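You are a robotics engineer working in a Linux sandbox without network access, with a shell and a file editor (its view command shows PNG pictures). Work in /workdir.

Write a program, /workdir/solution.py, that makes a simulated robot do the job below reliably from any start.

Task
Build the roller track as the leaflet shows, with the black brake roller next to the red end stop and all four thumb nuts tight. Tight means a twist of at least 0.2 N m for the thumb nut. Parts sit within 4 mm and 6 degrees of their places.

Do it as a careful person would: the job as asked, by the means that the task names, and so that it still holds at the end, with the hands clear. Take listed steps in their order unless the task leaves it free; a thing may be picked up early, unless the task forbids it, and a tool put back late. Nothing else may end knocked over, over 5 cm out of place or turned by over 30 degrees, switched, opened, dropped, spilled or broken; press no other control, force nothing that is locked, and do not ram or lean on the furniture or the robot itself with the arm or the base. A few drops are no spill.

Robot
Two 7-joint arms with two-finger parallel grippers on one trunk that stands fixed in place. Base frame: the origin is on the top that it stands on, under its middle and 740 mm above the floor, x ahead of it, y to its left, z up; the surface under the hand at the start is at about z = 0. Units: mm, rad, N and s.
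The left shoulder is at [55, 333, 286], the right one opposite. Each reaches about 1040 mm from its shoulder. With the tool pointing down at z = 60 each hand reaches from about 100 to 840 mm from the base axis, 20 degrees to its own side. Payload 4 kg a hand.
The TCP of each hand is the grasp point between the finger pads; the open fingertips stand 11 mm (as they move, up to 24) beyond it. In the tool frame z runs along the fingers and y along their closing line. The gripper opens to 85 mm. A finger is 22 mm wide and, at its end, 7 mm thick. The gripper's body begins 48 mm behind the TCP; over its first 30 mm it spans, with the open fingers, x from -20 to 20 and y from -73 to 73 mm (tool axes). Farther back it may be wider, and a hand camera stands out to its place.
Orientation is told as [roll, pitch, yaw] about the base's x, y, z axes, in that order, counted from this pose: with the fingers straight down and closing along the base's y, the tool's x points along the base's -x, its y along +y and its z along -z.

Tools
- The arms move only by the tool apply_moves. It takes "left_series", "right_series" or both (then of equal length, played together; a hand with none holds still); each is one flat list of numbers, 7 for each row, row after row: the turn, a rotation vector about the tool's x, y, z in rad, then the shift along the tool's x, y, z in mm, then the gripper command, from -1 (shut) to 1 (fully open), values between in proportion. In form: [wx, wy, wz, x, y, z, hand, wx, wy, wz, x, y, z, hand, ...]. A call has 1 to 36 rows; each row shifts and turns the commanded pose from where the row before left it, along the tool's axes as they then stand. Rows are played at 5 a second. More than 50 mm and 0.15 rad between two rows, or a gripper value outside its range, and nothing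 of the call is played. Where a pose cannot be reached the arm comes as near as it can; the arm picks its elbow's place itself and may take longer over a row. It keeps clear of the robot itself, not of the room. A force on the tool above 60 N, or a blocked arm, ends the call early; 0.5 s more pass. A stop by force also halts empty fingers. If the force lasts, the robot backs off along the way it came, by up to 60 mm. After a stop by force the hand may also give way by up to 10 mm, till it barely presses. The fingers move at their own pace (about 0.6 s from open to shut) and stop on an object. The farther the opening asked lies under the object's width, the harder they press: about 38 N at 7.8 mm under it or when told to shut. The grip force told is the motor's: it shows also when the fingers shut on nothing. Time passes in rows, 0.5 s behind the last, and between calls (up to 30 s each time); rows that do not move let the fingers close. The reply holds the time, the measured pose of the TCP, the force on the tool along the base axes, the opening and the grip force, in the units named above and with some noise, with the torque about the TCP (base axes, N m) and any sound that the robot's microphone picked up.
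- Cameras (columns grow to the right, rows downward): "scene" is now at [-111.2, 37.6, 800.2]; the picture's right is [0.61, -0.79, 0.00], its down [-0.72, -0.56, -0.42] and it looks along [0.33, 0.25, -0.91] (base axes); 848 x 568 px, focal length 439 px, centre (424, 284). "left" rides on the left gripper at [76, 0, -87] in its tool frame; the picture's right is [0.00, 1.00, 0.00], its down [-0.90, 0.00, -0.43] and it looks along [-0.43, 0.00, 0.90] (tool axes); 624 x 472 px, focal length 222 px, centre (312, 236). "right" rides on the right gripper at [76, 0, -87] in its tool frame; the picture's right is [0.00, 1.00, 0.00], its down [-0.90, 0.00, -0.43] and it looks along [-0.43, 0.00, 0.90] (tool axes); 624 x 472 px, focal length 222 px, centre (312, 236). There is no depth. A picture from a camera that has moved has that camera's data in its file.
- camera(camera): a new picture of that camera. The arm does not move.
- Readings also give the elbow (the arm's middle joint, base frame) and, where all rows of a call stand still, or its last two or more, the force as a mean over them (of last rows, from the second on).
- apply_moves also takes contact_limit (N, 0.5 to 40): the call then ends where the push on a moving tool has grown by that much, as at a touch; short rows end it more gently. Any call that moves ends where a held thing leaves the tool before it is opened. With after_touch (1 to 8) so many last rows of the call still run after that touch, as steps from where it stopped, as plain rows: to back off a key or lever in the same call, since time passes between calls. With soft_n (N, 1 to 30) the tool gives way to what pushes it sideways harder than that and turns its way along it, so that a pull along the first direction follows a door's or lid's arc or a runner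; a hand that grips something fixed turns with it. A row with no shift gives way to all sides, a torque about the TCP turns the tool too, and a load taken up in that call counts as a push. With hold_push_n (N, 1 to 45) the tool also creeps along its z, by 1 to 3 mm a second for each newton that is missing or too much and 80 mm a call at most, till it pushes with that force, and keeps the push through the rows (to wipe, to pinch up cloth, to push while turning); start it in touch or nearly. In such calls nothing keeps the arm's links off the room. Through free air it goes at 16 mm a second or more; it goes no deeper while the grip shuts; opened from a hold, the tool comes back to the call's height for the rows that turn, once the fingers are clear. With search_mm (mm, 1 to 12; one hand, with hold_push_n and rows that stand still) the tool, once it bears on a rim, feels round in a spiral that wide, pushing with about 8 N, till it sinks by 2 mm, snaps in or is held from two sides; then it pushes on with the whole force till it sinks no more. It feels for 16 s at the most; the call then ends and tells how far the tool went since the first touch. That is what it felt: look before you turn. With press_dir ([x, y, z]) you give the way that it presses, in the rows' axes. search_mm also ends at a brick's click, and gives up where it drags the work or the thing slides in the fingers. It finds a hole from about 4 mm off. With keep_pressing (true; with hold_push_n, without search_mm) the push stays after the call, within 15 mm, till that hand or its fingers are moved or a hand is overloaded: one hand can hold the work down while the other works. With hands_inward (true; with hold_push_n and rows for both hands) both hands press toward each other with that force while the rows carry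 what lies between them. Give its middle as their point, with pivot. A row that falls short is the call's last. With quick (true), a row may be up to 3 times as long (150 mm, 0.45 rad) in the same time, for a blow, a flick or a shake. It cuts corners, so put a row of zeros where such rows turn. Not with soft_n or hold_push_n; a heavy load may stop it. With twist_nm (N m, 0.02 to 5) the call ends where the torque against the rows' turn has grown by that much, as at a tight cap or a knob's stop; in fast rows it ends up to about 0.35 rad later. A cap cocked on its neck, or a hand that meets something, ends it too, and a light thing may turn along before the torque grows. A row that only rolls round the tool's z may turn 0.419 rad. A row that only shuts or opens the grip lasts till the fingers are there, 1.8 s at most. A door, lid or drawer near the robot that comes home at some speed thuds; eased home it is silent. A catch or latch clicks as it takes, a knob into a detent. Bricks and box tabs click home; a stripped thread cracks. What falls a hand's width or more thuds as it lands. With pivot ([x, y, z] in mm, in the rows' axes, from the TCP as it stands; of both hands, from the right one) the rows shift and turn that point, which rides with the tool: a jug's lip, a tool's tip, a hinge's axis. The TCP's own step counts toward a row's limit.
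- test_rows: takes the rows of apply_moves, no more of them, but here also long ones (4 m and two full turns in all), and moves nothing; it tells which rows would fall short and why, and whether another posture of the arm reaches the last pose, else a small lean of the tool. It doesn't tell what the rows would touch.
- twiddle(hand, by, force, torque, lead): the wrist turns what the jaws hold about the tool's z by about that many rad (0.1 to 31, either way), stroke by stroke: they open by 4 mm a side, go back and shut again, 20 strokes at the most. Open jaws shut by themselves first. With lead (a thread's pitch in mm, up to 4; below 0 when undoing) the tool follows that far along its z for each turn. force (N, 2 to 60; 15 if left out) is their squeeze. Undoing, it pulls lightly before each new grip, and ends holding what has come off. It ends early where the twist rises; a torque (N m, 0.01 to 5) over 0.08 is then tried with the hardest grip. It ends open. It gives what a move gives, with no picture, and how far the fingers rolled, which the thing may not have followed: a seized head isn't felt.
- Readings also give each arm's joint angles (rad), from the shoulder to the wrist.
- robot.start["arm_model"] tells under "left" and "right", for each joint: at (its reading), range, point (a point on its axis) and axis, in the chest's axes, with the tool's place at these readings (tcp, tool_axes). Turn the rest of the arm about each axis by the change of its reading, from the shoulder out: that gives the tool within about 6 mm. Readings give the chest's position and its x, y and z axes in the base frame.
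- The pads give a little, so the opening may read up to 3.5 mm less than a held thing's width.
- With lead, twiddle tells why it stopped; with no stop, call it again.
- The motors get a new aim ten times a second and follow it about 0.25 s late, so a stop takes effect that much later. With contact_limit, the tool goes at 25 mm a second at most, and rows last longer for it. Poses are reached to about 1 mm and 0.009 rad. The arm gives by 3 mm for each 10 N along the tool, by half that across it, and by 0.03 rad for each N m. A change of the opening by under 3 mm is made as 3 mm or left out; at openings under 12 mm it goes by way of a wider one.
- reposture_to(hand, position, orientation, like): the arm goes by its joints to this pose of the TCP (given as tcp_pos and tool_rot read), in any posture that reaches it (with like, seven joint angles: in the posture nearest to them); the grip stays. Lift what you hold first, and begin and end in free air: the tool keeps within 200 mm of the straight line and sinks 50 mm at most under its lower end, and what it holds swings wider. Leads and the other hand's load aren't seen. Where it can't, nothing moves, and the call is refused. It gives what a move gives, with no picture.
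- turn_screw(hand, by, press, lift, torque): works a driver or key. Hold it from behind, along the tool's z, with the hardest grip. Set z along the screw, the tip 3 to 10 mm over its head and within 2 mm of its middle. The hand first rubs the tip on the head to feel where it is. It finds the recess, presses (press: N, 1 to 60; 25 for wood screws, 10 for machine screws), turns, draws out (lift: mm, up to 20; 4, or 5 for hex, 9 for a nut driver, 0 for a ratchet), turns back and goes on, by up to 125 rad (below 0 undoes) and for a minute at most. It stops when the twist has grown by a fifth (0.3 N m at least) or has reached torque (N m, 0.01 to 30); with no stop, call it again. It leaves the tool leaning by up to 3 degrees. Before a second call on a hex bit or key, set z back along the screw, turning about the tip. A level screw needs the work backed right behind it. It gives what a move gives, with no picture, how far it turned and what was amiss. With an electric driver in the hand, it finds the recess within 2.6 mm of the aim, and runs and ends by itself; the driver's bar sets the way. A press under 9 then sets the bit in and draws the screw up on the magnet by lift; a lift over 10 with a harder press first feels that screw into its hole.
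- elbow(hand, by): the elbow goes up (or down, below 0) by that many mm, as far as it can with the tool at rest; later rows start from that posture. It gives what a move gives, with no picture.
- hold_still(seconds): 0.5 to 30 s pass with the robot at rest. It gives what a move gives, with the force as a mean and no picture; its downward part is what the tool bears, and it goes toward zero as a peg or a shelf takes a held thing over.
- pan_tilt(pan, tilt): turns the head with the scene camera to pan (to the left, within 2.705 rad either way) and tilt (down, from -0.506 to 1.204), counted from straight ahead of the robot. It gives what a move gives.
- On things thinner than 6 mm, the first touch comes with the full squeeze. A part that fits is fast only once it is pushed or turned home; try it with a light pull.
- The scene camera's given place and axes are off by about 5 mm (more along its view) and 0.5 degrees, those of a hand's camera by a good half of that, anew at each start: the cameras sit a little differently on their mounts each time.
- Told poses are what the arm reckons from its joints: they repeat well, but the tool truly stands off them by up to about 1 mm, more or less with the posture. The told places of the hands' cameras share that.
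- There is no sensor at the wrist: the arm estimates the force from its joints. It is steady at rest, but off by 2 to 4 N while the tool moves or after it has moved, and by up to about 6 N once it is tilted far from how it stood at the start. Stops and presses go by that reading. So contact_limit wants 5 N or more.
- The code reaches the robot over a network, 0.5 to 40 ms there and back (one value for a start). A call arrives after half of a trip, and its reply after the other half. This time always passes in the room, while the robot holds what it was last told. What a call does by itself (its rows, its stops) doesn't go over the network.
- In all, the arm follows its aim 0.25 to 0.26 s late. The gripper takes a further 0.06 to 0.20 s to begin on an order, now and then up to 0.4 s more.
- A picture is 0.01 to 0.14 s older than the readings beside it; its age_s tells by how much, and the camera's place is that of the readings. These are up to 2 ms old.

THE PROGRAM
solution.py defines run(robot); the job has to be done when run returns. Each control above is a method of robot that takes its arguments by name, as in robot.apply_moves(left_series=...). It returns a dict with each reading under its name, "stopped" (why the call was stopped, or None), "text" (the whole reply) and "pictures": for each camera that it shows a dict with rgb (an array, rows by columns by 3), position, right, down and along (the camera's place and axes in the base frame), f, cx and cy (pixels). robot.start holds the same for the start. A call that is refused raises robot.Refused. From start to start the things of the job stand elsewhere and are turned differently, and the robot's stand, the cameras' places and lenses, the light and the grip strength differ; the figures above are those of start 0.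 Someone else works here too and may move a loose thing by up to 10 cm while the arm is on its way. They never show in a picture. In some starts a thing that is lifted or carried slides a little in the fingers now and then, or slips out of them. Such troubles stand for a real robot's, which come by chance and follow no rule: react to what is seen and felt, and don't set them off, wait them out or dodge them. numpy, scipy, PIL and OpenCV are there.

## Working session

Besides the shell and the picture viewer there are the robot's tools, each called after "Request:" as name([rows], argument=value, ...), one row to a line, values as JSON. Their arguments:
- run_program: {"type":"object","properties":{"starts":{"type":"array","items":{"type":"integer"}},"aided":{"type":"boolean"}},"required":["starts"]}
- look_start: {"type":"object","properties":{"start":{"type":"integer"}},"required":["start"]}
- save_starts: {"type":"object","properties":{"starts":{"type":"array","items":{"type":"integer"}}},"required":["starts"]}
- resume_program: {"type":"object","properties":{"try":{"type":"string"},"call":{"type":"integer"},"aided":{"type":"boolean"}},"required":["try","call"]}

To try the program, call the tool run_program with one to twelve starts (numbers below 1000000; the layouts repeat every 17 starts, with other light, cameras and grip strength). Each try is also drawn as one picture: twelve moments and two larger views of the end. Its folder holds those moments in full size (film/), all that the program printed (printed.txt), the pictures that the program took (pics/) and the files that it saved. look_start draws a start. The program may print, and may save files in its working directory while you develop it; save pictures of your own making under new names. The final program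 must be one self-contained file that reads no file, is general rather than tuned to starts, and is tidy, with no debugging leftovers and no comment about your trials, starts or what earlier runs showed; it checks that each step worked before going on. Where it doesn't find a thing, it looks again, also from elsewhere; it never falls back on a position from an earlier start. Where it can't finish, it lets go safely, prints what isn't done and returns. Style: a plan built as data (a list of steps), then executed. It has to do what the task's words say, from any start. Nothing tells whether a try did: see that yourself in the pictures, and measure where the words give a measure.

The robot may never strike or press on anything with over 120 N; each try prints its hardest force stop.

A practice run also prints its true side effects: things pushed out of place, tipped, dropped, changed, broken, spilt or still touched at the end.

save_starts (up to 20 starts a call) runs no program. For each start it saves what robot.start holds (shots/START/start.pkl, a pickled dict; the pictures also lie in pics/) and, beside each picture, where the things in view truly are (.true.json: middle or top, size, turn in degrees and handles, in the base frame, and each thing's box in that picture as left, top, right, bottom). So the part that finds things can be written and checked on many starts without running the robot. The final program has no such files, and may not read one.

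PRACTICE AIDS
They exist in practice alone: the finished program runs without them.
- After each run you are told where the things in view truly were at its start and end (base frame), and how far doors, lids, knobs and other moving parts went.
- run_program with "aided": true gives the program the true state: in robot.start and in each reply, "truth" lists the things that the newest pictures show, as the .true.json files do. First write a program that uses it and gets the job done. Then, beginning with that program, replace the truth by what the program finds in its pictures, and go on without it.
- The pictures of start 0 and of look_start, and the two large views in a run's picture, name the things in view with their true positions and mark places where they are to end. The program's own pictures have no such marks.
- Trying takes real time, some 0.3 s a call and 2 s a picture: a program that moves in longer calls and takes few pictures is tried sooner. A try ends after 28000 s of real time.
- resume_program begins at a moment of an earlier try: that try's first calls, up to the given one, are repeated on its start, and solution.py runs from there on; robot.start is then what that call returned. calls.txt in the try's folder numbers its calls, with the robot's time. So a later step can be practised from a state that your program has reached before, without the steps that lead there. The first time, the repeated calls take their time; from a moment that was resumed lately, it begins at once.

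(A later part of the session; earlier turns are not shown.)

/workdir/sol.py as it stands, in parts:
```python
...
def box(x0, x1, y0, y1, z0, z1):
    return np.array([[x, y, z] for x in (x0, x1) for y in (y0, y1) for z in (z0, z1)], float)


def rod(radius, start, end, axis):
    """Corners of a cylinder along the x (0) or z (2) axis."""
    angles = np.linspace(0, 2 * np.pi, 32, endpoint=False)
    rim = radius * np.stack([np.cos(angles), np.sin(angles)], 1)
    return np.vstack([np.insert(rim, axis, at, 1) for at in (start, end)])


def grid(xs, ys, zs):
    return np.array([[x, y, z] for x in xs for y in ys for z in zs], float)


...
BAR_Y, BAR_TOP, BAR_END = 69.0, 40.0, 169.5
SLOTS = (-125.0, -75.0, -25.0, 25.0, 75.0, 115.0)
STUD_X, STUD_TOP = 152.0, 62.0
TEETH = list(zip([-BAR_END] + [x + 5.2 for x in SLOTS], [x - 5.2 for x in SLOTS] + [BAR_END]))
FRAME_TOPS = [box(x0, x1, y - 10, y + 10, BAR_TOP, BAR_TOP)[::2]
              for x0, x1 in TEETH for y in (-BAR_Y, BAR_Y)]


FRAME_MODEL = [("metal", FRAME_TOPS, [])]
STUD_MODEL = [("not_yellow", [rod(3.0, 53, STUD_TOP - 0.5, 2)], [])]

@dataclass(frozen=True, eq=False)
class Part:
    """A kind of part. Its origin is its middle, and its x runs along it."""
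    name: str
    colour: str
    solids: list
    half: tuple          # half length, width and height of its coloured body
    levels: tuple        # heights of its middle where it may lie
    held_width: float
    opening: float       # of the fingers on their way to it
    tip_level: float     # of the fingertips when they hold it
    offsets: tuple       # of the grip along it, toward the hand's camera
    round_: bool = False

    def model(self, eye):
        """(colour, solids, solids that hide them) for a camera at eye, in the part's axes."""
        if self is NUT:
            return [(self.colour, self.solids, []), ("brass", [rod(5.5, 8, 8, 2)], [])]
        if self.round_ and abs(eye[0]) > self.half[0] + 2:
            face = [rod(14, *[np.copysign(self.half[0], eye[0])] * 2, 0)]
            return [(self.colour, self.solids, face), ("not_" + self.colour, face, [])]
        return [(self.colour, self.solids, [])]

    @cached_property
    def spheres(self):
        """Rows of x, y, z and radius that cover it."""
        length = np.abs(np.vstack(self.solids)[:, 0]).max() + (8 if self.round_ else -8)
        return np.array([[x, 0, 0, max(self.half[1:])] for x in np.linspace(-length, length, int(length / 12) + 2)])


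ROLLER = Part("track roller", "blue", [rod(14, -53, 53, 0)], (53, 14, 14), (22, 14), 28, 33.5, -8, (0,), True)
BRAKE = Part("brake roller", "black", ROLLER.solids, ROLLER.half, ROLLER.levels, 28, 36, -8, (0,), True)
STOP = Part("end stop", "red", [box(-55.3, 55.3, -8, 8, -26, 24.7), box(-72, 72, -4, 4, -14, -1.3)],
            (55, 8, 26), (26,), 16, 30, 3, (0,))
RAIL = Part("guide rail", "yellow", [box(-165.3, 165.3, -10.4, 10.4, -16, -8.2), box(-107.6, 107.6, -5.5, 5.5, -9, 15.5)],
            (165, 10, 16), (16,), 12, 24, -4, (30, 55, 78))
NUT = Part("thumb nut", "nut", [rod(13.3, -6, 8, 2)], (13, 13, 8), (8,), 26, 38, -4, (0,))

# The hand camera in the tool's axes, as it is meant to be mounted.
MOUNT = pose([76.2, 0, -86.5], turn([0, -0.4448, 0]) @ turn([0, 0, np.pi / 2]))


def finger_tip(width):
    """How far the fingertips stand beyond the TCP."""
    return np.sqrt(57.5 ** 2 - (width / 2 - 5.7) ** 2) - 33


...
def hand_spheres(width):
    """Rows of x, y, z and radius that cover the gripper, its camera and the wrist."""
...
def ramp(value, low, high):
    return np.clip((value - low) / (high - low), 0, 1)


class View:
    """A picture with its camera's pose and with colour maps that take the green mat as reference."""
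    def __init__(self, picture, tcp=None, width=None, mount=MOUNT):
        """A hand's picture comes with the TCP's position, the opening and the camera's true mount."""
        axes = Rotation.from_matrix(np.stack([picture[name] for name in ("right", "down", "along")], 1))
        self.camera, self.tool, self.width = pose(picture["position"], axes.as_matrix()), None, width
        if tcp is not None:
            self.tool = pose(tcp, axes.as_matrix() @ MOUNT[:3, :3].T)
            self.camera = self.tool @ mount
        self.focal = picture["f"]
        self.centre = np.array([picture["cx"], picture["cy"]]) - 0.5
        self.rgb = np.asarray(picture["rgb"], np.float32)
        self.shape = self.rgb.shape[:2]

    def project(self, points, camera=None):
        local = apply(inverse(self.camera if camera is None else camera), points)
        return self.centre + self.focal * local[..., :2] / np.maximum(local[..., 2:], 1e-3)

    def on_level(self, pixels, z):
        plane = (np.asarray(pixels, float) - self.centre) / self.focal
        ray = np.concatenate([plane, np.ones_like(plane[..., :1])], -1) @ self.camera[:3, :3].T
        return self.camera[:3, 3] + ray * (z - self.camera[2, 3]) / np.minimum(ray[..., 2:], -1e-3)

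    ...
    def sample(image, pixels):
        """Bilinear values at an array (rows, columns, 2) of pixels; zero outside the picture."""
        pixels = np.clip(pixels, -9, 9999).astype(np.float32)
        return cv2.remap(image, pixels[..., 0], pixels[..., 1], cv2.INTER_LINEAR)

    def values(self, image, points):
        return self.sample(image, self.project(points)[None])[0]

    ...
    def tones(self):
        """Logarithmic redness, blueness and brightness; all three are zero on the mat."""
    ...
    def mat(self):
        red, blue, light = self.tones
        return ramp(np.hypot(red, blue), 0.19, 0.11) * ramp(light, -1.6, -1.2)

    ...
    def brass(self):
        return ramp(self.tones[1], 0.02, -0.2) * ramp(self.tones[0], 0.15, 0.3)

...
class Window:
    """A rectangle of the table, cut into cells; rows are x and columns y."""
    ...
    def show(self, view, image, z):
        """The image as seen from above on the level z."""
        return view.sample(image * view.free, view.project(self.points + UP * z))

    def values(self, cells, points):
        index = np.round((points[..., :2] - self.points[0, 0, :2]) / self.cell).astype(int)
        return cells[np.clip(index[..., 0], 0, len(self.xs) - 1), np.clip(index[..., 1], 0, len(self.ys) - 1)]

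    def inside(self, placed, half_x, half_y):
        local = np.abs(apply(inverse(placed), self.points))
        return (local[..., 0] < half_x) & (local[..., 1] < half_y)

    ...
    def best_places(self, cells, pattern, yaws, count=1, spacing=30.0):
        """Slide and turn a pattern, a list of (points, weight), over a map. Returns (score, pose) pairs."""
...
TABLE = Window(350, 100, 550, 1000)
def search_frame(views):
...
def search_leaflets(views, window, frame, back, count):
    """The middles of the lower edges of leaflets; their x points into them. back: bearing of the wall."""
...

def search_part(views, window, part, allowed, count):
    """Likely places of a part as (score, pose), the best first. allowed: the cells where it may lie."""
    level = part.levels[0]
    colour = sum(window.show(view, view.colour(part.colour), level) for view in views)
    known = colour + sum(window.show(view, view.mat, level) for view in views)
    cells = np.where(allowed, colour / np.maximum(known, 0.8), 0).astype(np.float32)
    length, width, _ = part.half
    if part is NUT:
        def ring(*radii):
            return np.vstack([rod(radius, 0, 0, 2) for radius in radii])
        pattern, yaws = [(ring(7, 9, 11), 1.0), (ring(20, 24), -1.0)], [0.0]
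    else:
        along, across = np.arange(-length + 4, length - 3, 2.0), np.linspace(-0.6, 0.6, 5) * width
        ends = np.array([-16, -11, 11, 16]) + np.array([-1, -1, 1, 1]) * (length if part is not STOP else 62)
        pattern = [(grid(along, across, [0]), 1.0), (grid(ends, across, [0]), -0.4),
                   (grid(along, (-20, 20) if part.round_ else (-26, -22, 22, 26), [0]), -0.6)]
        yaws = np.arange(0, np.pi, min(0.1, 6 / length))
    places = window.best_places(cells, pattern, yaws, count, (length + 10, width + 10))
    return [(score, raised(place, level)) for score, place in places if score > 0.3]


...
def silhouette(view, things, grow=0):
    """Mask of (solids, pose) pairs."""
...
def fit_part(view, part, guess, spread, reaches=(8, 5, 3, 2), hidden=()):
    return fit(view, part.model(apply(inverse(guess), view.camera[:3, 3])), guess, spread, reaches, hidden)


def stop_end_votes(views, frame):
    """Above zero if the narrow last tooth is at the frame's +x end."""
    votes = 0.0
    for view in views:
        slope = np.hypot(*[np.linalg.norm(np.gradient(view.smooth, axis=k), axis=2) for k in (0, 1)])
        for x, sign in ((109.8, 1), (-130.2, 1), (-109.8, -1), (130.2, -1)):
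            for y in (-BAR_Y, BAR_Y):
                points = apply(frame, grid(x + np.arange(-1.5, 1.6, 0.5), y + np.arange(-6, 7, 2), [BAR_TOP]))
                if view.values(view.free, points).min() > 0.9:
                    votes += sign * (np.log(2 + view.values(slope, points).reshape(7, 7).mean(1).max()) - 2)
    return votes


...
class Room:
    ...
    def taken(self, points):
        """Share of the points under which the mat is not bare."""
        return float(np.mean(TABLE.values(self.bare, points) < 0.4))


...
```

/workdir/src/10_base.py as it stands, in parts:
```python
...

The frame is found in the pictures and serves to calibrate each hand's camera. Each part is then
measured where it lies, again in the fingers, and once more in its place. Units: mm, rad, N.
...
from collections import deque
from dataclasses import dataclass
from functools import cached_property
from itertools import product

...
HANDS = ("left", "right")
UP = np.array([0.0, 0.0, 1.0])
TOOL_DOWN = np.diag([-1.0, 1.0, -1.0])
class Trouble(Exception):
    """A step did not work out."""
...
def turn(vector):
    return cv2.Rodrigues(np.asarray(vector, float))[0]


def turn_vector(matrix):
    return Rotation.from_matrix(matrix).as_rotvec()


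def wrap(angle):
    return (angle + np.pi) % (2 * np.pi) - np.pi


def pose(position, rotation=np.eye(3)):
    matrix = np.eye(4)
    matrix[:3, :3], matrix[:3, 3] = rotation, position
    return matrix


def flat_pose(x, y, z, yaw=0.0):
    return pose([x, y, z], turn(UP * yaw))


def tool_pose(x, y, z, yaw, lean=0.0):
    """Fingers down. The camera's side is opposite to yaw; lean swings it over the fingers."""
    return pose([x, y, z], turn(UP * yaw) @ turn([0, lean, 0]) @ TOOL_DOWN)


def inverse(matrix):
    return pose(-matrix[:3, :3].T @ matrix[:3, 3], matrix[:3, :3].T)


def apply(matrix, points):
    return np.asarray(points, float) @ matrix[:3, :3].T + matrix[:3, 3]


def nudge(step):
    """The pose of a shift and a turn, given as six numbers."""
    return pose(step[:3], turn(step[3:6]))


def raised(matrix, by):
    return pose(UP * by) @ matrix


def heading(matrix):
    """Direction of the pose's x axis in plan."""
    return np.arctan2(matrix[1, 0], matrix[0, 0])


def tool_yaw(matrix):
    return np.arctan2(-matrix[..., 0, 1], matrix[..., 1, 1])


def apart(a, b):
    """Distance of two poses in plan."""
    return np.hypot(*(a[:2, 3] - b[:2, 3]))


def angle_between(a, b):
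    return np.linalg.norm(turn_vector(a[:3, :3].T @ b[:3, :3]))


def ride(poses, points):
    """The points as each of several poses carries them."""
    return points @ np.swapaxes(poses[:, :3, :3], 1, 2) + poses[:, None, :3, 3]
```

View /workdir/v/a.png

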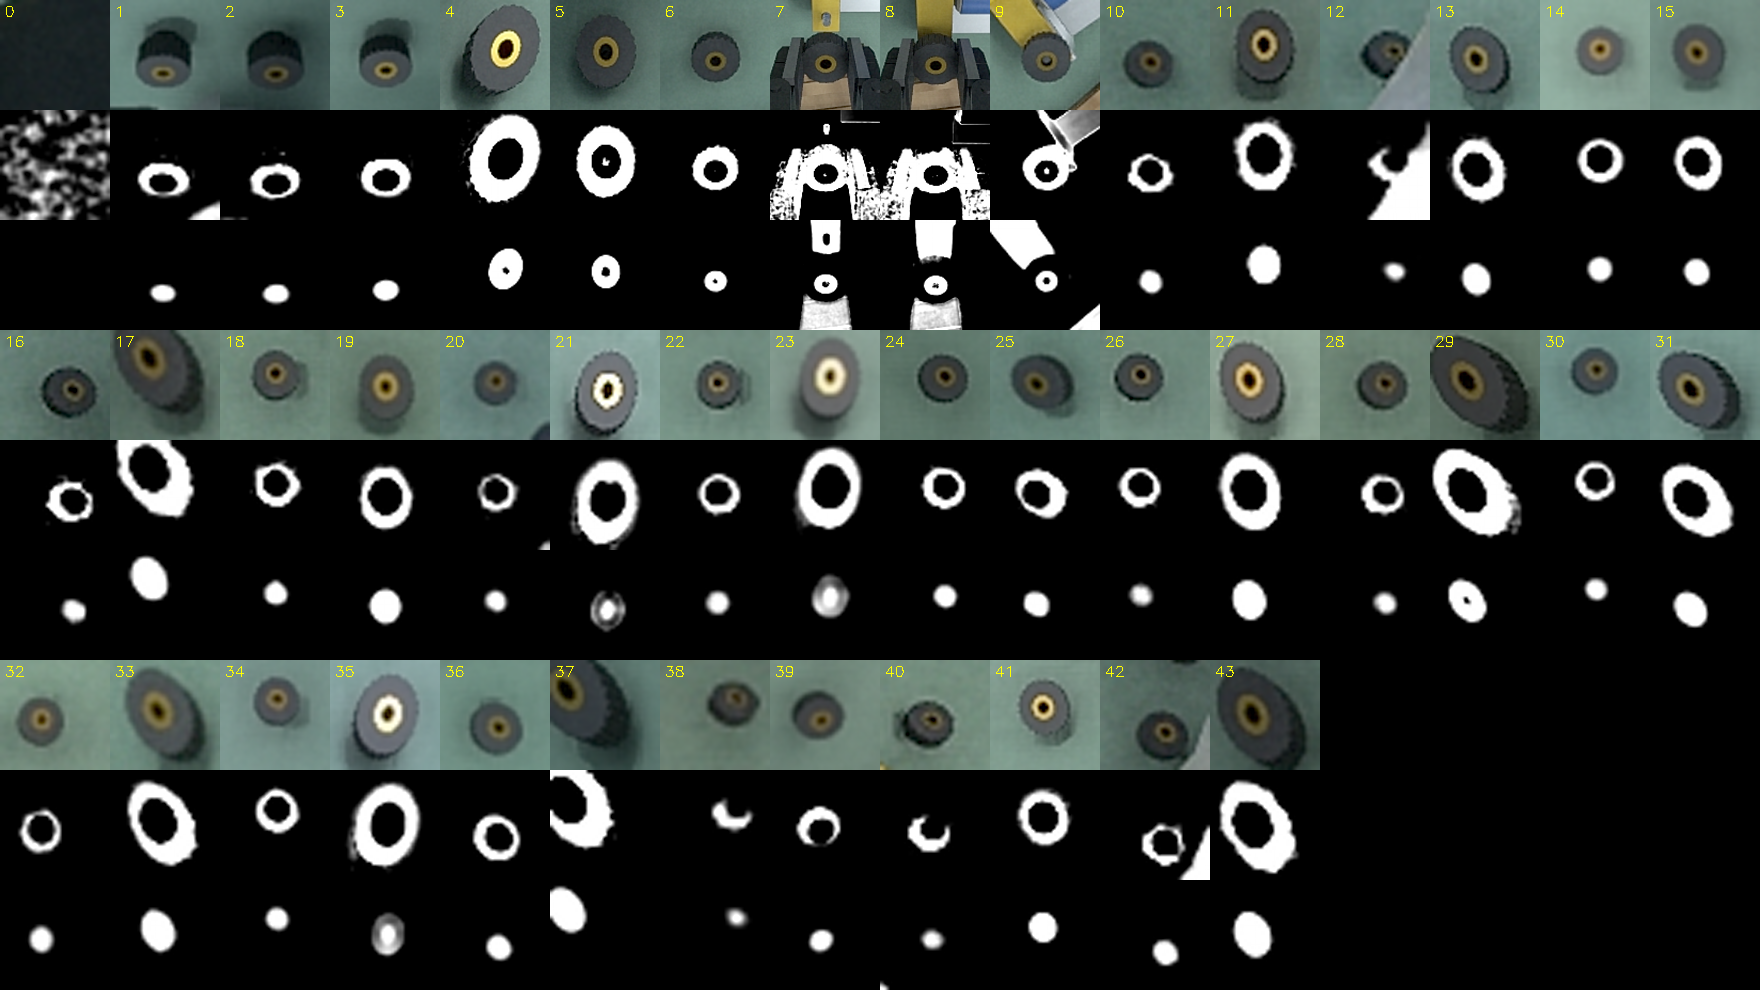

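```bash
cd /workdir && python3 - <<'E'
p='src/15_shapes.py';t=open(p).read()
a=t.index('@dataclass(frozen=True, eq=False)');b=t.index('# The hand camera in')
t=t[:a]+'''@dataclass(frozen=True, eq=False)
class Part:
    """A kind of part. Its origin is its middle, and its x runs along it."""
    name: str
    colour: str
    solids: list         # what shows of it in that colour
    half: tuple          # half length, width and height of its body
    levels: tuple        # heights of its middle where it may lie: first as laid out, then on the frame
    held_width: float
    opening: float       # of the fingers on their way to it
    tip_level: float     # of the fingertips when they hold it
    offsets: tuple = (0,)    # of the grip along it, toward the hand's camera
    symmetry: int = 2        # equal positions in a full turn

    def model(self, eye):
        """(colour, solids, solids that hide them) for a camera at eye, in the part's axes."""
        if self is NUT:
            return [(self.colour, self.solids, []), ("brass", [rod(5.5, 8, 8, 2)], [])]
        if self in (ROLLER, BRAKE) and abs(eye[0]) > self.half[0] + 2:
            face = [rod(14, *[np.copysign(self.half[0], eye[0])] * 2, 0)]
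            return [(self.colour, self.solids, face), ("not_" + self.colour, face, [])]
        return [(self.colour, self.solids, [])]

    @cached_property
    def body(self):
        length, width, height = self.half
        return self.solids + [rod(width, -height, height, 2)] * (self is NUT)

    @cached_property
    def spheres(self):
        """Rows of x, y, z and radius that cover it."""
        length = 0 if self is NUT else max(self.half[0] - 8, 62)
        return np.array([[x, 0, 0, max(self.half[1:])] for x in np.linspace(-length, length, int(length / 12) + 2)])

    @cached_property
    def turns(self):
        return np.array([flat_pose(0, 0, 0, 2 * np.pi * k / self.symmetry) for k in range(self.symmetry)])

    def grip(self, offset, lean):
        """The tool's pose in the part's axes."""
        return (tool_pose(-offset, 0, self.tip_level + 6 + 9 * abs(np.sin(lean)), 0, lean)
                @ flat_pose(0, 0, 6 - finger_tip(self.held_width)))


ROLLER = Part("track roller", "blue", [rod(14, -53, 53, 0)], (53, 14, 14), (20, 32, 48), 28, 33.5, -8)
BRAKE = Part("brake roller", "black", ROLLER.solids, ROLLER.half, ROLLER.levels, 28, 33.5, -8)
STOP = Part("end stop", "red", [box(-55.3, 55.3, -8, 8, -26, 24.7), box(-72, 72, -4, 4, -14, -1.3)],
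            (55, 8, 26), (26, 40, 56), 16, 28, 3)
RAIL = Part("guide rail", "yellow",
            [box(-165.3, 165.3, -10.4, 10.4, -16, -8.2), box(-107.6, 107.6, -5.5, 5.5, -9, 15.5)],
            (165, 10, 16), (16, 56, 72), 12, 24, -4, offsets=(30, 55, 78))
NUT = Part("thumb nut", "nut", [rod(13.3, 8, 8, 2)], (13, 13, 8), (8, 48, 62), 26, 36, -4, symmetry=16)

'''+t[b:]
t=t.replace('''STUD_X, STUD_TOP = 152.0, 62.0
''','''STUD_X, STUD_TOP = 152.0, 62.0
STUDS = [(x, y) for x in (-STUD_X, STUD_X) for y in (-BAR_Y, BAR_Y)]
''').replace('''              for x0, x1 in TEETH for y in (-BAR_Y, BAR_Y)]


FRAME_MODEL''','''              for x0, x1 in TEETH for y in (-BAR_Y, BAR_Y)]
FRAME_MODEL''')
t=t.replace('''MOUNT = pose([76.2, 0, -86.5], turn([0, -0.4448, 0]) @ turn([0, 0, np.pi / 2]))
''','''MOUNT = pose([76.2, 0, -86.5], turn([0, -0.4448, 0]) @ turn([0, 0, np.pi / 2]))
WRIST = 309.5    # from the TCP back to the wrist's bend
''')
open(p,'w').write(t)

p='src/20_view.py';t=open(p).read()
t=t.replace('''        return ramp(self.tones[1], 0.02, -0.2) * ramp(self.tones[0], 0.15, 0.3)''','''        red, blue, light = self.tones
        return ramp(blue - 0.3 * ramp(light, 0.3, 0.7), 0.02, -0.2) * ramp(red, 0.15, 0.3)''')
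t=t.replace('''        self.shape = self.rgb.shape[:2]
''','''        self.shape = self.rgb.shape[:2]
        self.found = {}       # part: where it lies in this picture
        self.outdated = []    # places that a later picture has shown
''')
open(p,'w').write(t)

p='src/30_search.py';t=open(p).read()
a=t.index('def search_part(')
t=t[:a]+'''def search_nuts(view):
    """Likely places of nuts as (score, pose): they show as a brass spot within a grey ring."""
    _, _, stats, centres = cv2.connectedComponentsWithStats((view.brass * view.free > 0.4).astype(np.uint8))
    tops = view.on_level(centres[1:][stats[1:, cv2.CC_STAT_AREA] >= 4], 2 * NUT.half[2])
    grey = view.nut * view.free
    places = [(view.values(grey, top + rod(10.5, 0, 0, 2)).mean(), flat_pose(*top[:2], NUT.half[2])) for top in tops]
    return sorted(places, key=lambda place: -place[0])[:8]


def search_part(view, part, window, allowed):
    """Likely places of a long part as (score, pose), the best first. allowed: the cells where it may lie."""
    level = part.levels[0]
    colour = window.show(view, view.colour(part.colour), level)
    cells = np.where(allowed, colour / np.maximum(colour + window.show(view, view.mat, level), 0.8), 0)
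    length, width, _ = part.half
    along, across = np.arange(-length + 4, length - 3, 2.0), np.linspace(-0.6, 0.6, 5) * width
    ends = np.array([-16, -11, 11, 16]) + np.array([-1, -1, 1, 1]) * max(length, 58)
    pattern = [(grid(along, across, [0]), 1.0), (grid(ends, across, [0]), -0.4),
               (grid(along, (-20, 20) if part in (ROLLER, BRAKE) else (-26, -22, 22, 26), [0]), -0.6)]
    yaws = np.arange(0, np.pi, min(0.1, 6 / length))
    places = window.best_places(cells.astype(np.float32), pattern, yaws, 8, (1.6 * length, width + 10))
    return [(score, raised(place, level)) for score, place in places]


'''
open(p,'w').write(t)

p='src/40_fit.py';t=open(p).read()
t=t.replace('''def stop_end_votes''','''def filling(view, part, placed, hidden=()):
    """How much of the part's visible shape has its colour."""
    shape = silhouette(view, [(part.solids, placed)]) * view.free * (1 - silhouette(view, hidden))
    colour = np.maximum(view.nut, view.brass) if part is NUT else view.colour(part.colour)
    return float((shape * colour).sum() / (shape.sum() + 3))


def stop_end_votes''')
open(p,'w').write(t)
E
cat > src/45_room.py <<'E'
# ---------------------------------------------------------------- what stands in the way

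class Room:
    """Tall things that hands and loads keep clear of, and the cells where the mat is bare."""

    def __init__(self, shoulders):
        self.posts = np.array([[*shoulder[:2], 52.0] for shoulder in shoulders] + [[10.0, 0.0, 55.0]])
        self.leaflets = []
        self.wall = None
        self.bare = np.zeros(TABLE.points.shape[:2], np.float32)

    def note(self, view):
        """Mat that a view shows is bare; right under a hand's camera, what is not mat is taken."""
        mat = TABLE.show(view, view.mat, 0)
        if view.tool is not None:
            eye = view.camera[:3, 3]
            below = np.linalg.norm(TABLE.points[..., :2] - eye[:2], axis=2) < 0.75 * eye[2]
            self.bare[below & (TABLE.show(view, np.ones(view.shape, np.float32), 0) > 0.99)] = 0
        self.bare = np.maximum(self.bare, mat)

    def find_wall(self, frame):
        """The wall runs along the frame, at the far edge of the mat."""
        back = heading(frame) + np.pi / 2
        if np.cos(back) < 0:
            back = wrap(back + np.pi)
        depth = apply(inverse(flat_pose(0, 0, 0, back)), TABLE.points[self.bare > 0.8])[:, 0]
        self.wall = flat_pose(0, 0, 0, back) @ flat_pose(np.percentile(depth, 99.7), 0, 0)

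    def to_wall(self, points):
        return -apply(inverse(self.wall), points)[..., 0]

    def distance(self, points):
        gaps = [self.to_wall(points)]
        gaps += [np.hypot(points[..., 0] - x, points[..., 1] - y) - radius for x, y, radius in self.posts]
        for leaflet in self.leaflets:
            x, y, z = np.moveaxis(apply(inverse(leaflet), points), -1, 0)
            section = np.maximum(0.342 * z + 0.94 * (np.abs(x - 96) - 96), z - 265)
            beside = np.abs(y) - 210
            gaps.append(np.where((section > 0) & (beside > 0), np.hypot(section, beside), np.maximum(section, beside)))
        return np.min(gaps, 0)

    def clearance(self, tools, spheres):
        """For each tool pose, the least gap between the spheres that ride on it and anything tall."""
        return (self.distance(ride(tools, spheres[:, :3])) - spheres[:, 3]).min(1)

    def is_bare(self, points):
        return TABLE.values(self.bare, points) > 0.4


E
cat > src/50_arm.py <<'E'
# ---------------------------------------------------------------- arms

def between(a, b, step=40.0, angle=0.13):
    """Poses along the straight way from a to b, without a."""
    spin = turn_vector(a[:3, :3].T @ b[:3, :3])
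    shift = b[:3, 3] - a[:3, 3]
    count = int(max(1, np.ceil(np.linalg.norm(shift) / step), np.ceil(np.linalg.norm(spin) / angle)))
    return [pose(a[:3, 3] + shift * k / count, a[:3, :3] @ turn(spin * k / count)) for k in range(1, count + 1)]


def row_count(a, b):
    """How many rows lead from one polar place to another; see Arm.polar."""
    radius, bearing, z, spin, roll, pitch = np.moveaxis(b - a, -1, 0)
    shift = np.sqrt(radius ** 2 + (bearing * np.maximum(a[..., 0], b[..., 0])) ** 2 + z ** 2)
    return np.maximum(shift / 45, np.sqrt((bearing + spin) ** 2 + roll ** 2 + pitch ** 2) / 0.135)


def polar_line(a, b, density=1.0):
    return np.linspace(a, b, int(np.ceil(row_count(a, b) * density + 1e-6)) + 1)[1:]


class Arm:
    """One arm: its commanded pose, its readings and its camera."""

    def __init__(self, robot, name, readings):
        self.robot, self.name, self.readings = robot, name, readings
        self.side = 1 if name == "left" else -1
        axis = np.array([*robot.start["arm_model"][name]["point"][0][:2], 0.0])
        self.shoulder = axis + robot.start["chest position"]
        self.aim, self.opening, self.mount = self.tool, 85.0, MOUNT
        self.first_view = View(robot.start["pictures"][name], self.reading("tcp_pos"), self.width)
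        self.load = None      # (part, its pose in the tool's axes)
        self.parked = False

    def reading(self, key):
        return self.readings[f"{self.name}_{key}"]

    @property
    def tool(self):
        rotation = Rotation.from_euler("xyz", self.reading("tool_rot")).as_matrix()
        return pose(self.reading("tcp_pos"), rotation @ TOOL_DOWN)

    @property
    def width(self):
        return self.reading("width")

    @property
    def spheres(self):
        if self.load is None:
            return hand_spheres(self.opening)
        return loaded_spheres(*self.load)

    def holds(self, part):
        return abs(self.width - part.held_width) < 3.5 and self.reading("finger_force") > 8

    def series(self, poses, start, openings=None):
        rows = []
        for goal, opening in zip(poses, openings or [self.opening] * len(poses)):
            step = inverse(start) @ goal
            rows += [*turn_vector(step[:3, :3]), *step[:3, 3], np.clip(opening / 42.5 - 1, -1, 1)]
            start = goal
        return {f"{self.name}_series": [float(value) for value in rows]}

    def play(self, poses, openings=None, **options):
        """Pass through the poses, one a row. Returns why the arm stopped early, if it did."""
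        for first in range(0, len(poses), 36):
            rows = slice(first, first + 36)
            series = self.series(poses[rows], self.aim, openings and openings[rows])
            self.readings.update(self.robot.apply_moves(**series, **options))
            self.aim, last = self.tool, poses[rows][-1]
            if self.readings["stopped"]:
                return self.readings["stopped"]
            if "out of reach" in self.readings["text"]:
                if np.linalg.norm((self.aim - last)[:3, 3]) > 6 or angle_between(self.aim, last) > 0.05:
                    return "out of reach"
            elif "hold_push_n" not in options:
                self.aim = last
        return None

    def follow(self, poses):
        """Move through free air."""
        stopped = self.play(poses)
        if stopped:
            raise Trouble(stopped)

    def line(self, goal, step=30.0):
        self.follow(between(self.aim, goal, step))

    def lower(self, goal):
        """Move gently, until the hand meets something."""
        return self.play(between(self.aim, goal, 5.0), contact_limit=12)

    def grip(self, opening):
        self.opening = opening
        self.play([self.aim])

    def settle(self, goal, near, angle):
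        """Come to a pose in free air as exactly as needed; the joints only answer to steps of some size."""
        for _ in range(4):
            if apart(self.tool, goal) < near and angle_between(self.tool, goal) < 2.5 * angle \
                    and abs(wrap(tool_yaw(self.tool) - tool_yaw(goal))) < angle:
                break
            target = self.aim @ inverse(self.tool) @ goal
            self.follow(between(self.aim, target @ nudge([0, 0, -3, 0.015, 0.015, 0.025])) + [target] * 2)

    def look(self):
        picture = self.robot.camera(camera=self.name)["pictures"][self.name]
        return View(picture, self.reading("tcp_pos"), self.width, self.mount)

    def sees(self, tools, points):
        """For each tool pose, the share of the points that the hand's camera would show."""
        view = self.first_view
        local = ride(np.linalg.inv(tools @ self.mount), points)
        return view.sample(view.free, view.project(local, np.eye(4))).mean(1)

    # Around its shoulder the hand is placed by radius, bearing, height, yaw from the bearing, and two tilts.
    def polar(self, tools):
        x, y = (tools[:, :2, 3] - self.shoulder[:2]).T
        bearing, yaw = np.arctan2(y, x), tool_yaw(tools)
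        tilt = turn_vector(Rotation.from_rotvec(np.outer(-yaw, UP)).as_matrix() @ tools[:, :3, :3] @ TOOL_DOWN)
        return np.column_stack([np.hypot(x, y), bearing, tools[:, 2, 3], (yaw - bearing) % (2 * np.pi), tilt[:, :2]])

    def polar_now(self):
        place = self.polar(self.aim[None])[0]
        by_wrist = np.pi - self.side * self.reading("joint angles")[6]
        place[3] = by_wrist + wrap(place[3] - by_wrist)
        return place

    def from_polar(self, places):
        radius, bearing, z, spin, roll, pitch = np.asarray(places, float).T
        rotation = Rotation.from_rotvec(np.outer(bearing + spin, UP)) \
            * Rotation.from_rotvec(np.column_stack([roll, pitch, 0 * z]))
        tools = np.tile(np.eye(4), (len(z), 1, 1))
        tools[:, :3, :3] = rotation.as_matrix() @ TOOL_DOWN
        tools[:, :2, 3] = self.shoulder[:2] + np.column_stack([np.cos(bearing), np.sin(bearing)]) * radius[:, None]
        tools[:, 2, 3] = z
        return tools

    def leeway(self, tools):
        """How far each pose lies within the arm's range: one or more is comfortable, below zero is out."""
        wrist = tools[:, :3, 3] - WRIST * tools[:, :3, 2] - self.shoulder
        reach, bearing = np.linalg.norm(wrist, axis=1), np.arctan2(wrist[:, 1], wrist[:, 0])
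        spin = (tool_yaw(tools) - bearing) % (2 * np.pi)
        return np.min([(reach - 256) / 60, (724 - reach) / 60, (np.hypot(*wrist[:, :2].T) - 160) / 60,
                       (np.pi - 0.2 - np.abs(spin - np.pi)) / 0.6, (2.7 - np.abs(bearing)) / 0.3], 0)

    def can_pass(self, poses):
        """Ask the robot whether the hand can go through these poses, by way of free air."""
        places = np.vstack([self.polar_now(), self.polar(np.array(poses))])
        way = np.vstack([polar_line(a, b, 0.3) for a, b in zip(places, places[1:])])[:36]
        try:
            return "fall short" not in self.robot.test_rows(**self.series(self.from_polar(way), self.aim))["text"]
        except self.robot.Refused:
            return True


# ---------------------------------------------------------------- ways and grips

def loaded_spheres(part, hold):
    return np.vstack([hand_spheres(part.held_width), np.column_stack([apply(hold, part.spheres[:, :3]), part.spheres[:, 3]])])


def effort(arm, room, tools, spheres):
    """Cost of each pose: zero where it is easy, infinite where it is out of reach or touches something tall."""
    leeway, gap = arm.leeway(tools), room.clearance(tools, spheres)
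    cost = ramp(leeway, 1, 0) ** 2 + 2 * ramp(gap, 40, 0) ** 2
    return np.where((leeway > 0) & (gap > 4), cost, np.inf)


def route(arm, room, start, goal):
    """Poses along a short, low way between two polar places that keeps clear of everything tall."""
    ends, spheres = np.array([start, goal]), arm.spheres
    gaps, leeway = room.clearance(arm.from_polar(ends), spheres), arm.leeway(arm.from_polar(ends)).min()

    def allowed(places):
        tools = arm.from_polar(places)
        needed = np.minimum((gaps + 6 * row_count(places[:, None], ends)).min(1), 30) - 2
        return (room.clearance(tools, spheres) > needed) & (arm.leeway(tools) > min(leeway, 0) - 0.05)

    random = np.random.default_rng(0)
    for count in (0, 80, 400):
        vias = start + random.random((count, 6)) * (goal - start)
        vias += random.normal(size=(count, 6)) * [80, 0.25, 0, 0.6, 0, 0]
        vias[:, 2] += random.exponential(count / 4, count) * (random.random(count) < 0.5)
        vias = vias[(np.abs(vias[:, 3] - np.pi) < np.pi) & (vias[:, 2] < 430)]
        nodes = np.vstack([ends, vias[allowed(vias)]]) if count else ends
        costs = row_count(nodes[:, None], nodes) + 1.5 + (nodes[:, None, 2] + nodes[:, 2] - ends[:, 2].sum()).clip(0) / 60
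        clear = set()
        for _ in range(4 * count + 1):
            lengths, after = dijkstra(costs, indices=1, return_predecessors=True)
            if np.isinf(lengths[0]):
                break
            legs = [(0, after[0])]
            while legs[-1][1] != 1:
                legs.append((legs[-1][1], after[legs[-1][1]]))
            for i, j in set(legs) - clear:
                if allowed(polar_line(nodes[i], nodes[j], 2)).all():
                    clear.add((i, j))
                else:
                    costs[i, j] = costs[j, i] = np.inf
            if clear.issuperset(legs):
                return list(arm.from_polar(np.vstack([polar_line(nodes[i], nodes[j]) for i, j in legs])))
    raise Trouble("no clear way for the arm")


E
cat > src/60_job.py <<'E'
# ---------------------------------------------------------------- the plan

@dataclass(frozen=True, eq=False)
class Step:
    action: str          # a method of Job
    text: str
    part: Part = None
    seat: tuple = None   # x, y, z and yaw of the part in the frame's axes


ACROSS = np.pi / 2
NUT_LOOSE, NUT_TIGHT = 62.0, 56.0    # heights of a nut's middle
PLAN = [
    Step("survey", "find the frame"),
    Step("calibrate", "measure the frame"),
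    *[Step("fit", f"fit track roller {k + 1}", ROLLER, (SLOTS[k], 0, 30, ACROSS)) for k in range(4)],
    Step("fit", "fit the brake roller", BRAKE, (SLOTS[4], 0, 30, ACROSS)),
    Step("fit", "fit the end stop", STOP, (SLOTS[5], 0, 40, ACROSS)),
    *[Step("fit", f"fit guide rail {k + 1}", RAIL, (0, y, 56, 0)) for k, y in enumerate((BAR_Y, -BAR_Y))],
    *[Step(action, f"{action} thumb nut {k + 1}", NUT, (*stud, NUT_LOOSE, 0))
      for k, stud in enumerate(STUDS) for action in ("fit", "tighten")],
    Step("inspect", "check the track"),
]
ATTEMPTS = 6
CLEAR = 86.0         # fingertips and loads travel at this height or above
LEANS = (0.0, -0.2, 0.2, -0.4, 0.4)
TWIST = 0.3          # N m that a nut has to resist
THREAD = 2 * np.pi * (NUT_LOOSE - NUT_TIGHT)    # rad from its first turn to its seat


@dataclass
class Move:
    """One way to take a part from where it lies to a goal."""
    cost: float
    arm: Arm
    lying: np.ndarray
    goal: np.ndarray
    grip: np.ndarray      # the tool in the part's axes
    relay: bool = False   # the goal is a spot on the table, on the way to the seat


def above(tool, width):
    """The pose over a grip from which the hand looks and travels."""
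    return raised(tool, max(35.0, CLEAR + finger_tip(width) - tool[2, 3]))


def lifted(part, placed):
    """The part at the height at which it is carried."""
    return raised(placed, max(25.0, CLEAR + part.half[2] - placed[2, 3]))


def levelled(placed):
    return flat_pose(*placed[:3, 3], heading(placed))


def misplacement(part, placed, seat):
    """How far the part's ends are from those of its seat: along, across and in height."""
    length = 0 if part is NUT else part.half[0]
    ends = apply(inverse(seat) @ placed, [[-length, 0, 0], [length, 0, 0]])
    return np.abs(ends[ends[:, 0].argsort()] - [[-length, 0, 0], [length, 0, 0]]).max(0)


class Job:
    """What is known of the table, and the actions that the plan names."""

    def __init__(self, robot):
        self.robot = robot
        readings = dict(robot.start)
        self.arms = [Arm(robot, name, readings) for name in HANDS]
        self.arm = None
        self.room = Room([arm.shoulder for arm in self.arms])
        self.views = deque(maxlen=7)
        self.frame = None
        self.fitted = {}    # step: pose of its part
        self.turned = {}    # step: rad that its nut has been turned

    # ------------------------------------------------------------ getting about

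    def travel(self, arm, goal):
        """Rise to the travelling height and go to a pose."""
        if arm.load is None:
            rise = CLEAR + finger_tip(arm.opening) - arm.aim[2, 3]
        else:
            part, hold = arm.load
            rise = CLEAR - apply(arm.aim @ hold, np.vstack(part.body))[:, 2].min()
        start = arm.polar_now()
        poses = between(arm.aim, raised(arm.aim, rise), 25) + [raised(arm.aim, rise)] if rise > 8 else []
        start[2] += rise * bool(poses)
        arm.parked = False
        arm.follow(poses + route(arm, self.room, start, arm.polar(goal[None])[0]) + [goal])

    def park(self, arm):
        """Put a hand aside, high up on its own side."""
        if arm.parked:
            return
        now = arm.polar_now()
        places = np.array([[radius, arm.side * bearing, 340, np.clip(now[3] + change, 0.9, 5.4), 0, 0]
                           for radius in (300, 380) for bearing in (1.5, 1.8, 2.1, 2.4) for change in (-1, 0, 1)])
        tools = arm.from_polar(places)
        cost = row_count(now, places) + 30 * ramp(self.room.clearance(tools, arm.spheres), 110, 0)
        self.travel(arm, tools[cost.argmin()])
        arm.parked = True

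    def use(self, arm):
        for other in self.arms:
            if other is not arm:
                self.park(other)
        self.arm = arm

    def distance_cost(self, arm, tools):
        return row_count(arm.polar_now(), arm.polar(tools)) / 50 + 0.5 * (arm is not self.arm)

    def viewpoint(self, arm, points, height, spins):
        """The best pose to see the points from, with its cost."""
        centre = points.mean(0)
        spots = flat_pose(*centre[:2], height)[None] + np.zeros((81, 1, 1))
        spots[:, :3, 3] += grid(*[np.linspace(-280, 280, 9)] * 2, [0])
        spots[:, :3, :3] = TOOL_DOWN
        places = np.array([[*place[:3], spin, 0, lean] for place in arm.polar(spots)
                           for spin in spins for lean in (-0.35, 0, 0.25)])
        tools = arm.from_polar(places)
        cost = effort(arm, self.room, tools, hand_spheres(85)) + 4 * (1 - arm.sees(tools, points))
        cost += np.linalg.norm(apply_each(tools, arm.mount[:3, 3]) - centre, axis=1) / 150
        return cost.min(), tools[cost.argmin()]

    # ------------------------------------------------------------ looking

    def keep(self, view):
        self.room.note(view)
        self.views.appendleft(view)
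        return view

    def look_from_head(self):
        return self.keep(View(self.robot.camera(camera="scene")["pictures"]["scene"]))

    def look_at(self, centre, size=130, height=215):
        """Show a patch of the table to the hand that sees it best."""
        points = centre * [1, 1, 0] + grid(*[np.linspace(-size, size, 5)] * 2, [20])
        points = points[self.room.distance(points) > 0]
        options = []
        for arm in self.arms if len(points) else []:
            cost, tool = self.viewpoint(arm, points, height, np.linspace(0.8, 5.5, 6))
            options.append((cost + self.distance_cost(arm, tool[None])[0], arm, tool))
        cost, arm, tool = min(options, key=lambda option: option[0], default=(np.inf, None, None))
        if np.isinf(cost):
            return None
        self.use(arm)
        arm.opening = 85
        self.travel(arm, tool)
        return self.keep(arm.look())

    def pictures(self):
        """The latest pictures of the table, then new ones from all around."""
        yield from list(self.views)
        yield self.look_from_head()
        back = flat_pose(*self.frame[:3, 3], heading(self.room.wall))
        for x, y in ((0, -380), (0, 380), (0, 0), (-200, -300), (-200, 300), (-200, 0), (200, -380),
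                     (200, 380), (0, -620), (0, 620), (170, 0)):
            view = self.look_at(apply(back, [x, y, 0]))
            if view is not None:
                yield view

    def built(self, without=None):
        """(solids, pose) of the parts on the frame."""
        return [(step.part.body, placed) for step, placed in self.fitted.items() if step.part is not without]

    def on_frame(self, placed):
        return (np.abs(apply(inverse(self.frame), placed[:3, 3])[:2]) < [BAR_END + 15, BAR_Y + 25]).all()

    def find(self, part, view):
        """Where loose parts of a kind lie in a picture, as (quality, pose)."""
        if part not in view.found:
            view.found[part] = []
            for score, guess in self.search(part, view):
                quality, placed = self.measure(part, view, guess) if score > 0.4 else (0, None)
                if quality > 0.36 and not any(overlap(part, placed, other) for _, other in view.found[part]):
                    view.found[part].append((quality * (0.5 + score / 2), placed))
        fitted = [placed for step, placed in self.fitted.items() if step.part is part]
        return [(quality, placed) for quality, placed in view.found[part]
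                if not any(overlap(part, placed, other) for other in view.outdated + fitted)]

    def search(self, part, view):
        """Likely places of a part on the mat, within reach of the frame."""
        eye = view.camera[:3, 3]
        window = TABLE if view.tool is None else Window(*eye[:2], *[np.clip(2 * eye[2], 380, 600)] * 2)
        allowed = TABLE.values(cv2.blur(self.room.bare, (41, 41)), window.points) > 0.15
        allowed &= (self.room.distance(window.points) > 0) & window.inside(self.frame, 750, 420)
        places = search_nuts(view) if part is NUT else search_part(view, part, window, allowed)
        return [(score, place) for score, place in places
                if window.values(allowed, place[:3, 3]) and np.linalg.norm(place[:2, 3] - eye[:2]) < 2 * eye[2]]

    def measure(self, part, view, guess):
        """Fit a part to a likely place, at each height at which it may lie there."""
        results = []
        for level in part.levels:
            start = flat_pose(*view.on_level(view.project(guess[:3, 3]), level), heading(guess))
            raised_up = level != part.levels[0]
            if raised_up and (view.tool is None or not self.on_frame(start)):
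                continue
            depth = 5 if raised_up or part in (ROLLER, BRAKE) else 0.5
            tilt = 0.08 if raised_up and part is not NUT else 0.001
            placed, share = fit_part(view, part, start, [10, 6, depth, 0.001, tilt, 0.06], (10, 6, 3, 2))
            results.append((share * ramp(filling(view, part, placed), 0.55, 0.8), placed))
        return max(results, key=lambda result: result[0])

    def frame_in(self, view, hidden):
        """The frame's pose as this picture shows it."""
        placed, share = fit(view, FRAME_MODEL, self.frame, [1.2, 1.2, 0.6, 0.001, 0.001, 0.003], (5, 3, 2), hidden)
        return levelled(placed) if share > 0.3 and apart(placed, self.frame) < 4 else self.frame

    def seat_in(self, view, step, hidden):
        """A step's seat as this picture shows it."""
        if step.part is not NUT:
            return self.frame_in(view, hidden + self.built()) @ flat_pose(*step.seat)
        guess = self.frame @ flat_pose(*step.seat[:2], 0)
        stud, share = fit(view, STUD_MODEL, guess, [1.2, 1.2, 0.2, 0, 0, 0], (4, 3, 2), hidden)
        return raised(stud if share > 0.4 and apart(stud, guess) < 3.5 else guess, step.seat[2])

    def seated(self, step, view):
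        """The part's pose, if the picture shows it in its seat."""
        part, hidden = step.part, self.built(without=step.part)
        seat = self.frame @ flat_pose(*step.seat) if part is NUT else self.seat_in(view, step, [])
        tilt = 0.001 if part is NUT else 0.04
        placed, share = fit_part(view, part, seat, [3, 3, 4, 0.001, tilt, 0.02], (8, 5, 3, 2), hidden * (part is RAIL))
        limits = [4, 4, 9] if part is NUT else [4.5, 3, 5]
        if share > 0.45 and filling(view, part, placed) > 0.7 and (misplacement(part, placed, seat) < limits).all():
            return placed
        return None

    # ------------------------------------------------------------ choosing a grip

    def crowding(self, part, lying, tools):
        """Cost of fingers that would come down on something beside the part."""
        half, tip = part.opening / 2, finger_tip(part.opening)
        pads = ride(tools, grid((-10, 0, 10), (-half - 7, -half - 3, half + 3, half + 7), [tip]))
        beside = (np.abs(apply(inverse(lying), pads))[..., :2] > np.add(part.half[:2], 6)).any(-1)
        links = ride(tools, grid((-12, 0, 12), (-half - 28, -half - 14, half + 14, half + 28), [tip - 46]))
        studs = apply(self.frame, [[*stud, STUD_TOP] for stud in STUDS])
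        near_stud = np.linalg.norm(links[:, :, None, :2] - studs[:, :2], axis=3).min(2) < 12
        return (beside & ~self.room.is_bare(pads)).mean(1) + (near_stud & (links[..., 2] < STUD_TOP + 5)).any(1)

    def moves(self, part, lying, goal):
        """All ways to take a part to a goal, the best first."""
        moves = []
        for arm, offset, lean in product(self.arms, part.offsets, LEANS):
            grip = part.grip(offset, lean)
            spheres = loaded_spheres(part, inverse(grip))
            picks, puts = lying @ part.turns @ grip, goal @ part.turns @ grip
            costs = []
            for tools, placed, low in ((picks, lying, hand_spheres(part.opening)), (puts, goal, hand_spheres(part.opening))):
                high = raised(tools, lifted(part, placed)[2, 3] - placed[2, 3])
                costs.append(np.maximum(effort(arm, self.room, tools, low), effort(arm, self.room, high, spheres)))
            costs[0] += self.distance_cost(arm, picks) + self.crowding(part, lying, picks)
            carry = row_count(arm.polar(picks)[:, None], arm.polar(puts)) / 40
            total = costs[0][:, None] + costs[1] + carry + 2.5 * abs(lean) + offset / 250
            i, j = np.unravel_index(total.argmin(), total.shape)
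            if np.isfinite(total[i, j]):
                moves.append(Move(total[i, j], arm, lying @ part.turns[i], goal @ part.turns[j], grip))
        return sorted(moves, key=lambda move: move.cost)

    def free_spots(self, part, near, yaws):
        """Places on the bare mat where a part can be laid down, the nearest first."""
        length, width, height = part.half
        footprint = grid(np.arange(-length - 30, length + 31, 6), np.arange(-width - 28, width + 29, 6), [0])
        centres = TABLE.points[::8, ::8].reshape(-1, 3)
        centres = centres[np.linalg.norm(centres - near * [1, 1, 0], axis=1).argsort()]
        for centre, yaw in product(centres[self.room.is_bare(centres)], yaws):
            spot = flat_pose(*centre[:2], height, yaw)
            points = apply(spot, footprint)
            beside_frame = (np.abs(apply(inverse(self.frame), points))[:, :2] > [BAR_END + 5, BAR_Y + 20]).any(1)
            if beside_frame.all() and self.room.is_bare(points).all() and self.room.distance(points).min() > 30:
                yield spot

    def relays(self, part, lying, goal):
        """Ways to a spot on the table from which the part can go on to the goal."""
        yaws = [0.0] if part is NUT else [heading(lying), heading(goal), heading(goal) + ACROSS]
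        middle = np.mean([arm.shoulder for arm in self.arms], 0) + [300, 0, 0]
        moves = []
        for spot in islice(self.free_spots(part, middle, yaws), 0, 90, 3):
            there, onward = self.moves(part, lying, spot), self.moves(part, spot, goal)
            if there and onward:
                moves.append(replace(there[0], cost=there[0].cost + onward[0].cost + 1, relay=True))
        return sorted(moves, key=lambda move: move.cost)

    def choose(self, part, places, goal):
        """The best move that the robot can make, for any of the places where such a part lies."""
        for ways in (self.moves, self.relays):
            moves = [replace(move, cost=move.cost - 3 * quality - 5 * self.on_frame(lying))
                     for quality, lying in places for move in ways(part, lying, goal)]
            for move in sorted(moves, key=lambda move: move.cost)[:12]:
                self.use(move.arm)
                pick, put = (lifted(part, placed) @ move.grip for placed in (move.lying, move.goal))
                if move.arm.can_pass([pick, move.lying @ move.grip, pick, put, move.goal @ move.grip]):
                    return move
        return None

    # ------------------------------------------------------------ handling parts

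    def approach(self, part, goal):
        """Bring a hand over a part, and measure the part from there."""
        pictures, fresh = self.pictures(), None
        for _ in range(30):
            view = fresh or next(pictures, None)
            if view is None:
                break
            places = self.find(part, view)
            move = self.choose(part, places, goal) if places else None
            if move is None:
                fresh = None
                continue
            arm, over = move.arm, above(move.lying @ move.grip, part.opening)
            for older in self.views:
                older.outdated.append(move.lying)
            if view is fresh and apart(arm.aim, over) < 25 and angle_between(arm.aim, over) < 0.3:
                return move
            arm.opening = part.opening
            self.travel(arm, over)
            fresh = self.keep(arm.look())
        raise Trouble(f"no {part.name} found within reach")

    def pick(self, part, move):
        arm, grip = move.arm, move.lying @ move.grip
        over = raised(grip, part.half[2] - part.tip_level + 12)
        arm.line(over)
        arm.settle(over, 1.0 if part in (ROLLER, BRAKE) else 1.6, 0.015)
        arm.lower(raised(arm.aim, grip[2, 3] - arm.tool[2, 3]))
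        if arm.tool[2, 3] > grip[2, 3] + 4:
            raise Trouble("the fingers came down on something")
        arm.grip(0)
        if not arm.holds(part):
            raise Trouble(f"the fingers did not get the {part.name}")
        arm.load = part, inverse(move.grip)

    def measure_load(self, arm, view):
        """Find how the part sits in the fingers; it may have slid or turned between the pads."""
        part, hold = arm.load
        best = 0, hold
        for slide, drop, tilt in product((0, -9, 9), (0, -7), (0, -0.16, 0.16)):
            guess = view.tool @ hold @ nudge([slide, 0, drop, 0, tilt, 0])
            placed, share = fit_part(view, part, guess, [6, 0.6, 3, 0.006, 0.06, 0.004], (14, 8, 4, 2, 2))
            if share > best[0] + 0.03:
                best = share, inverse(view.tool) @ placed
            if best[0] > 0.75:
                break
        if best[0] < 0.35 or not arm.holds(part):
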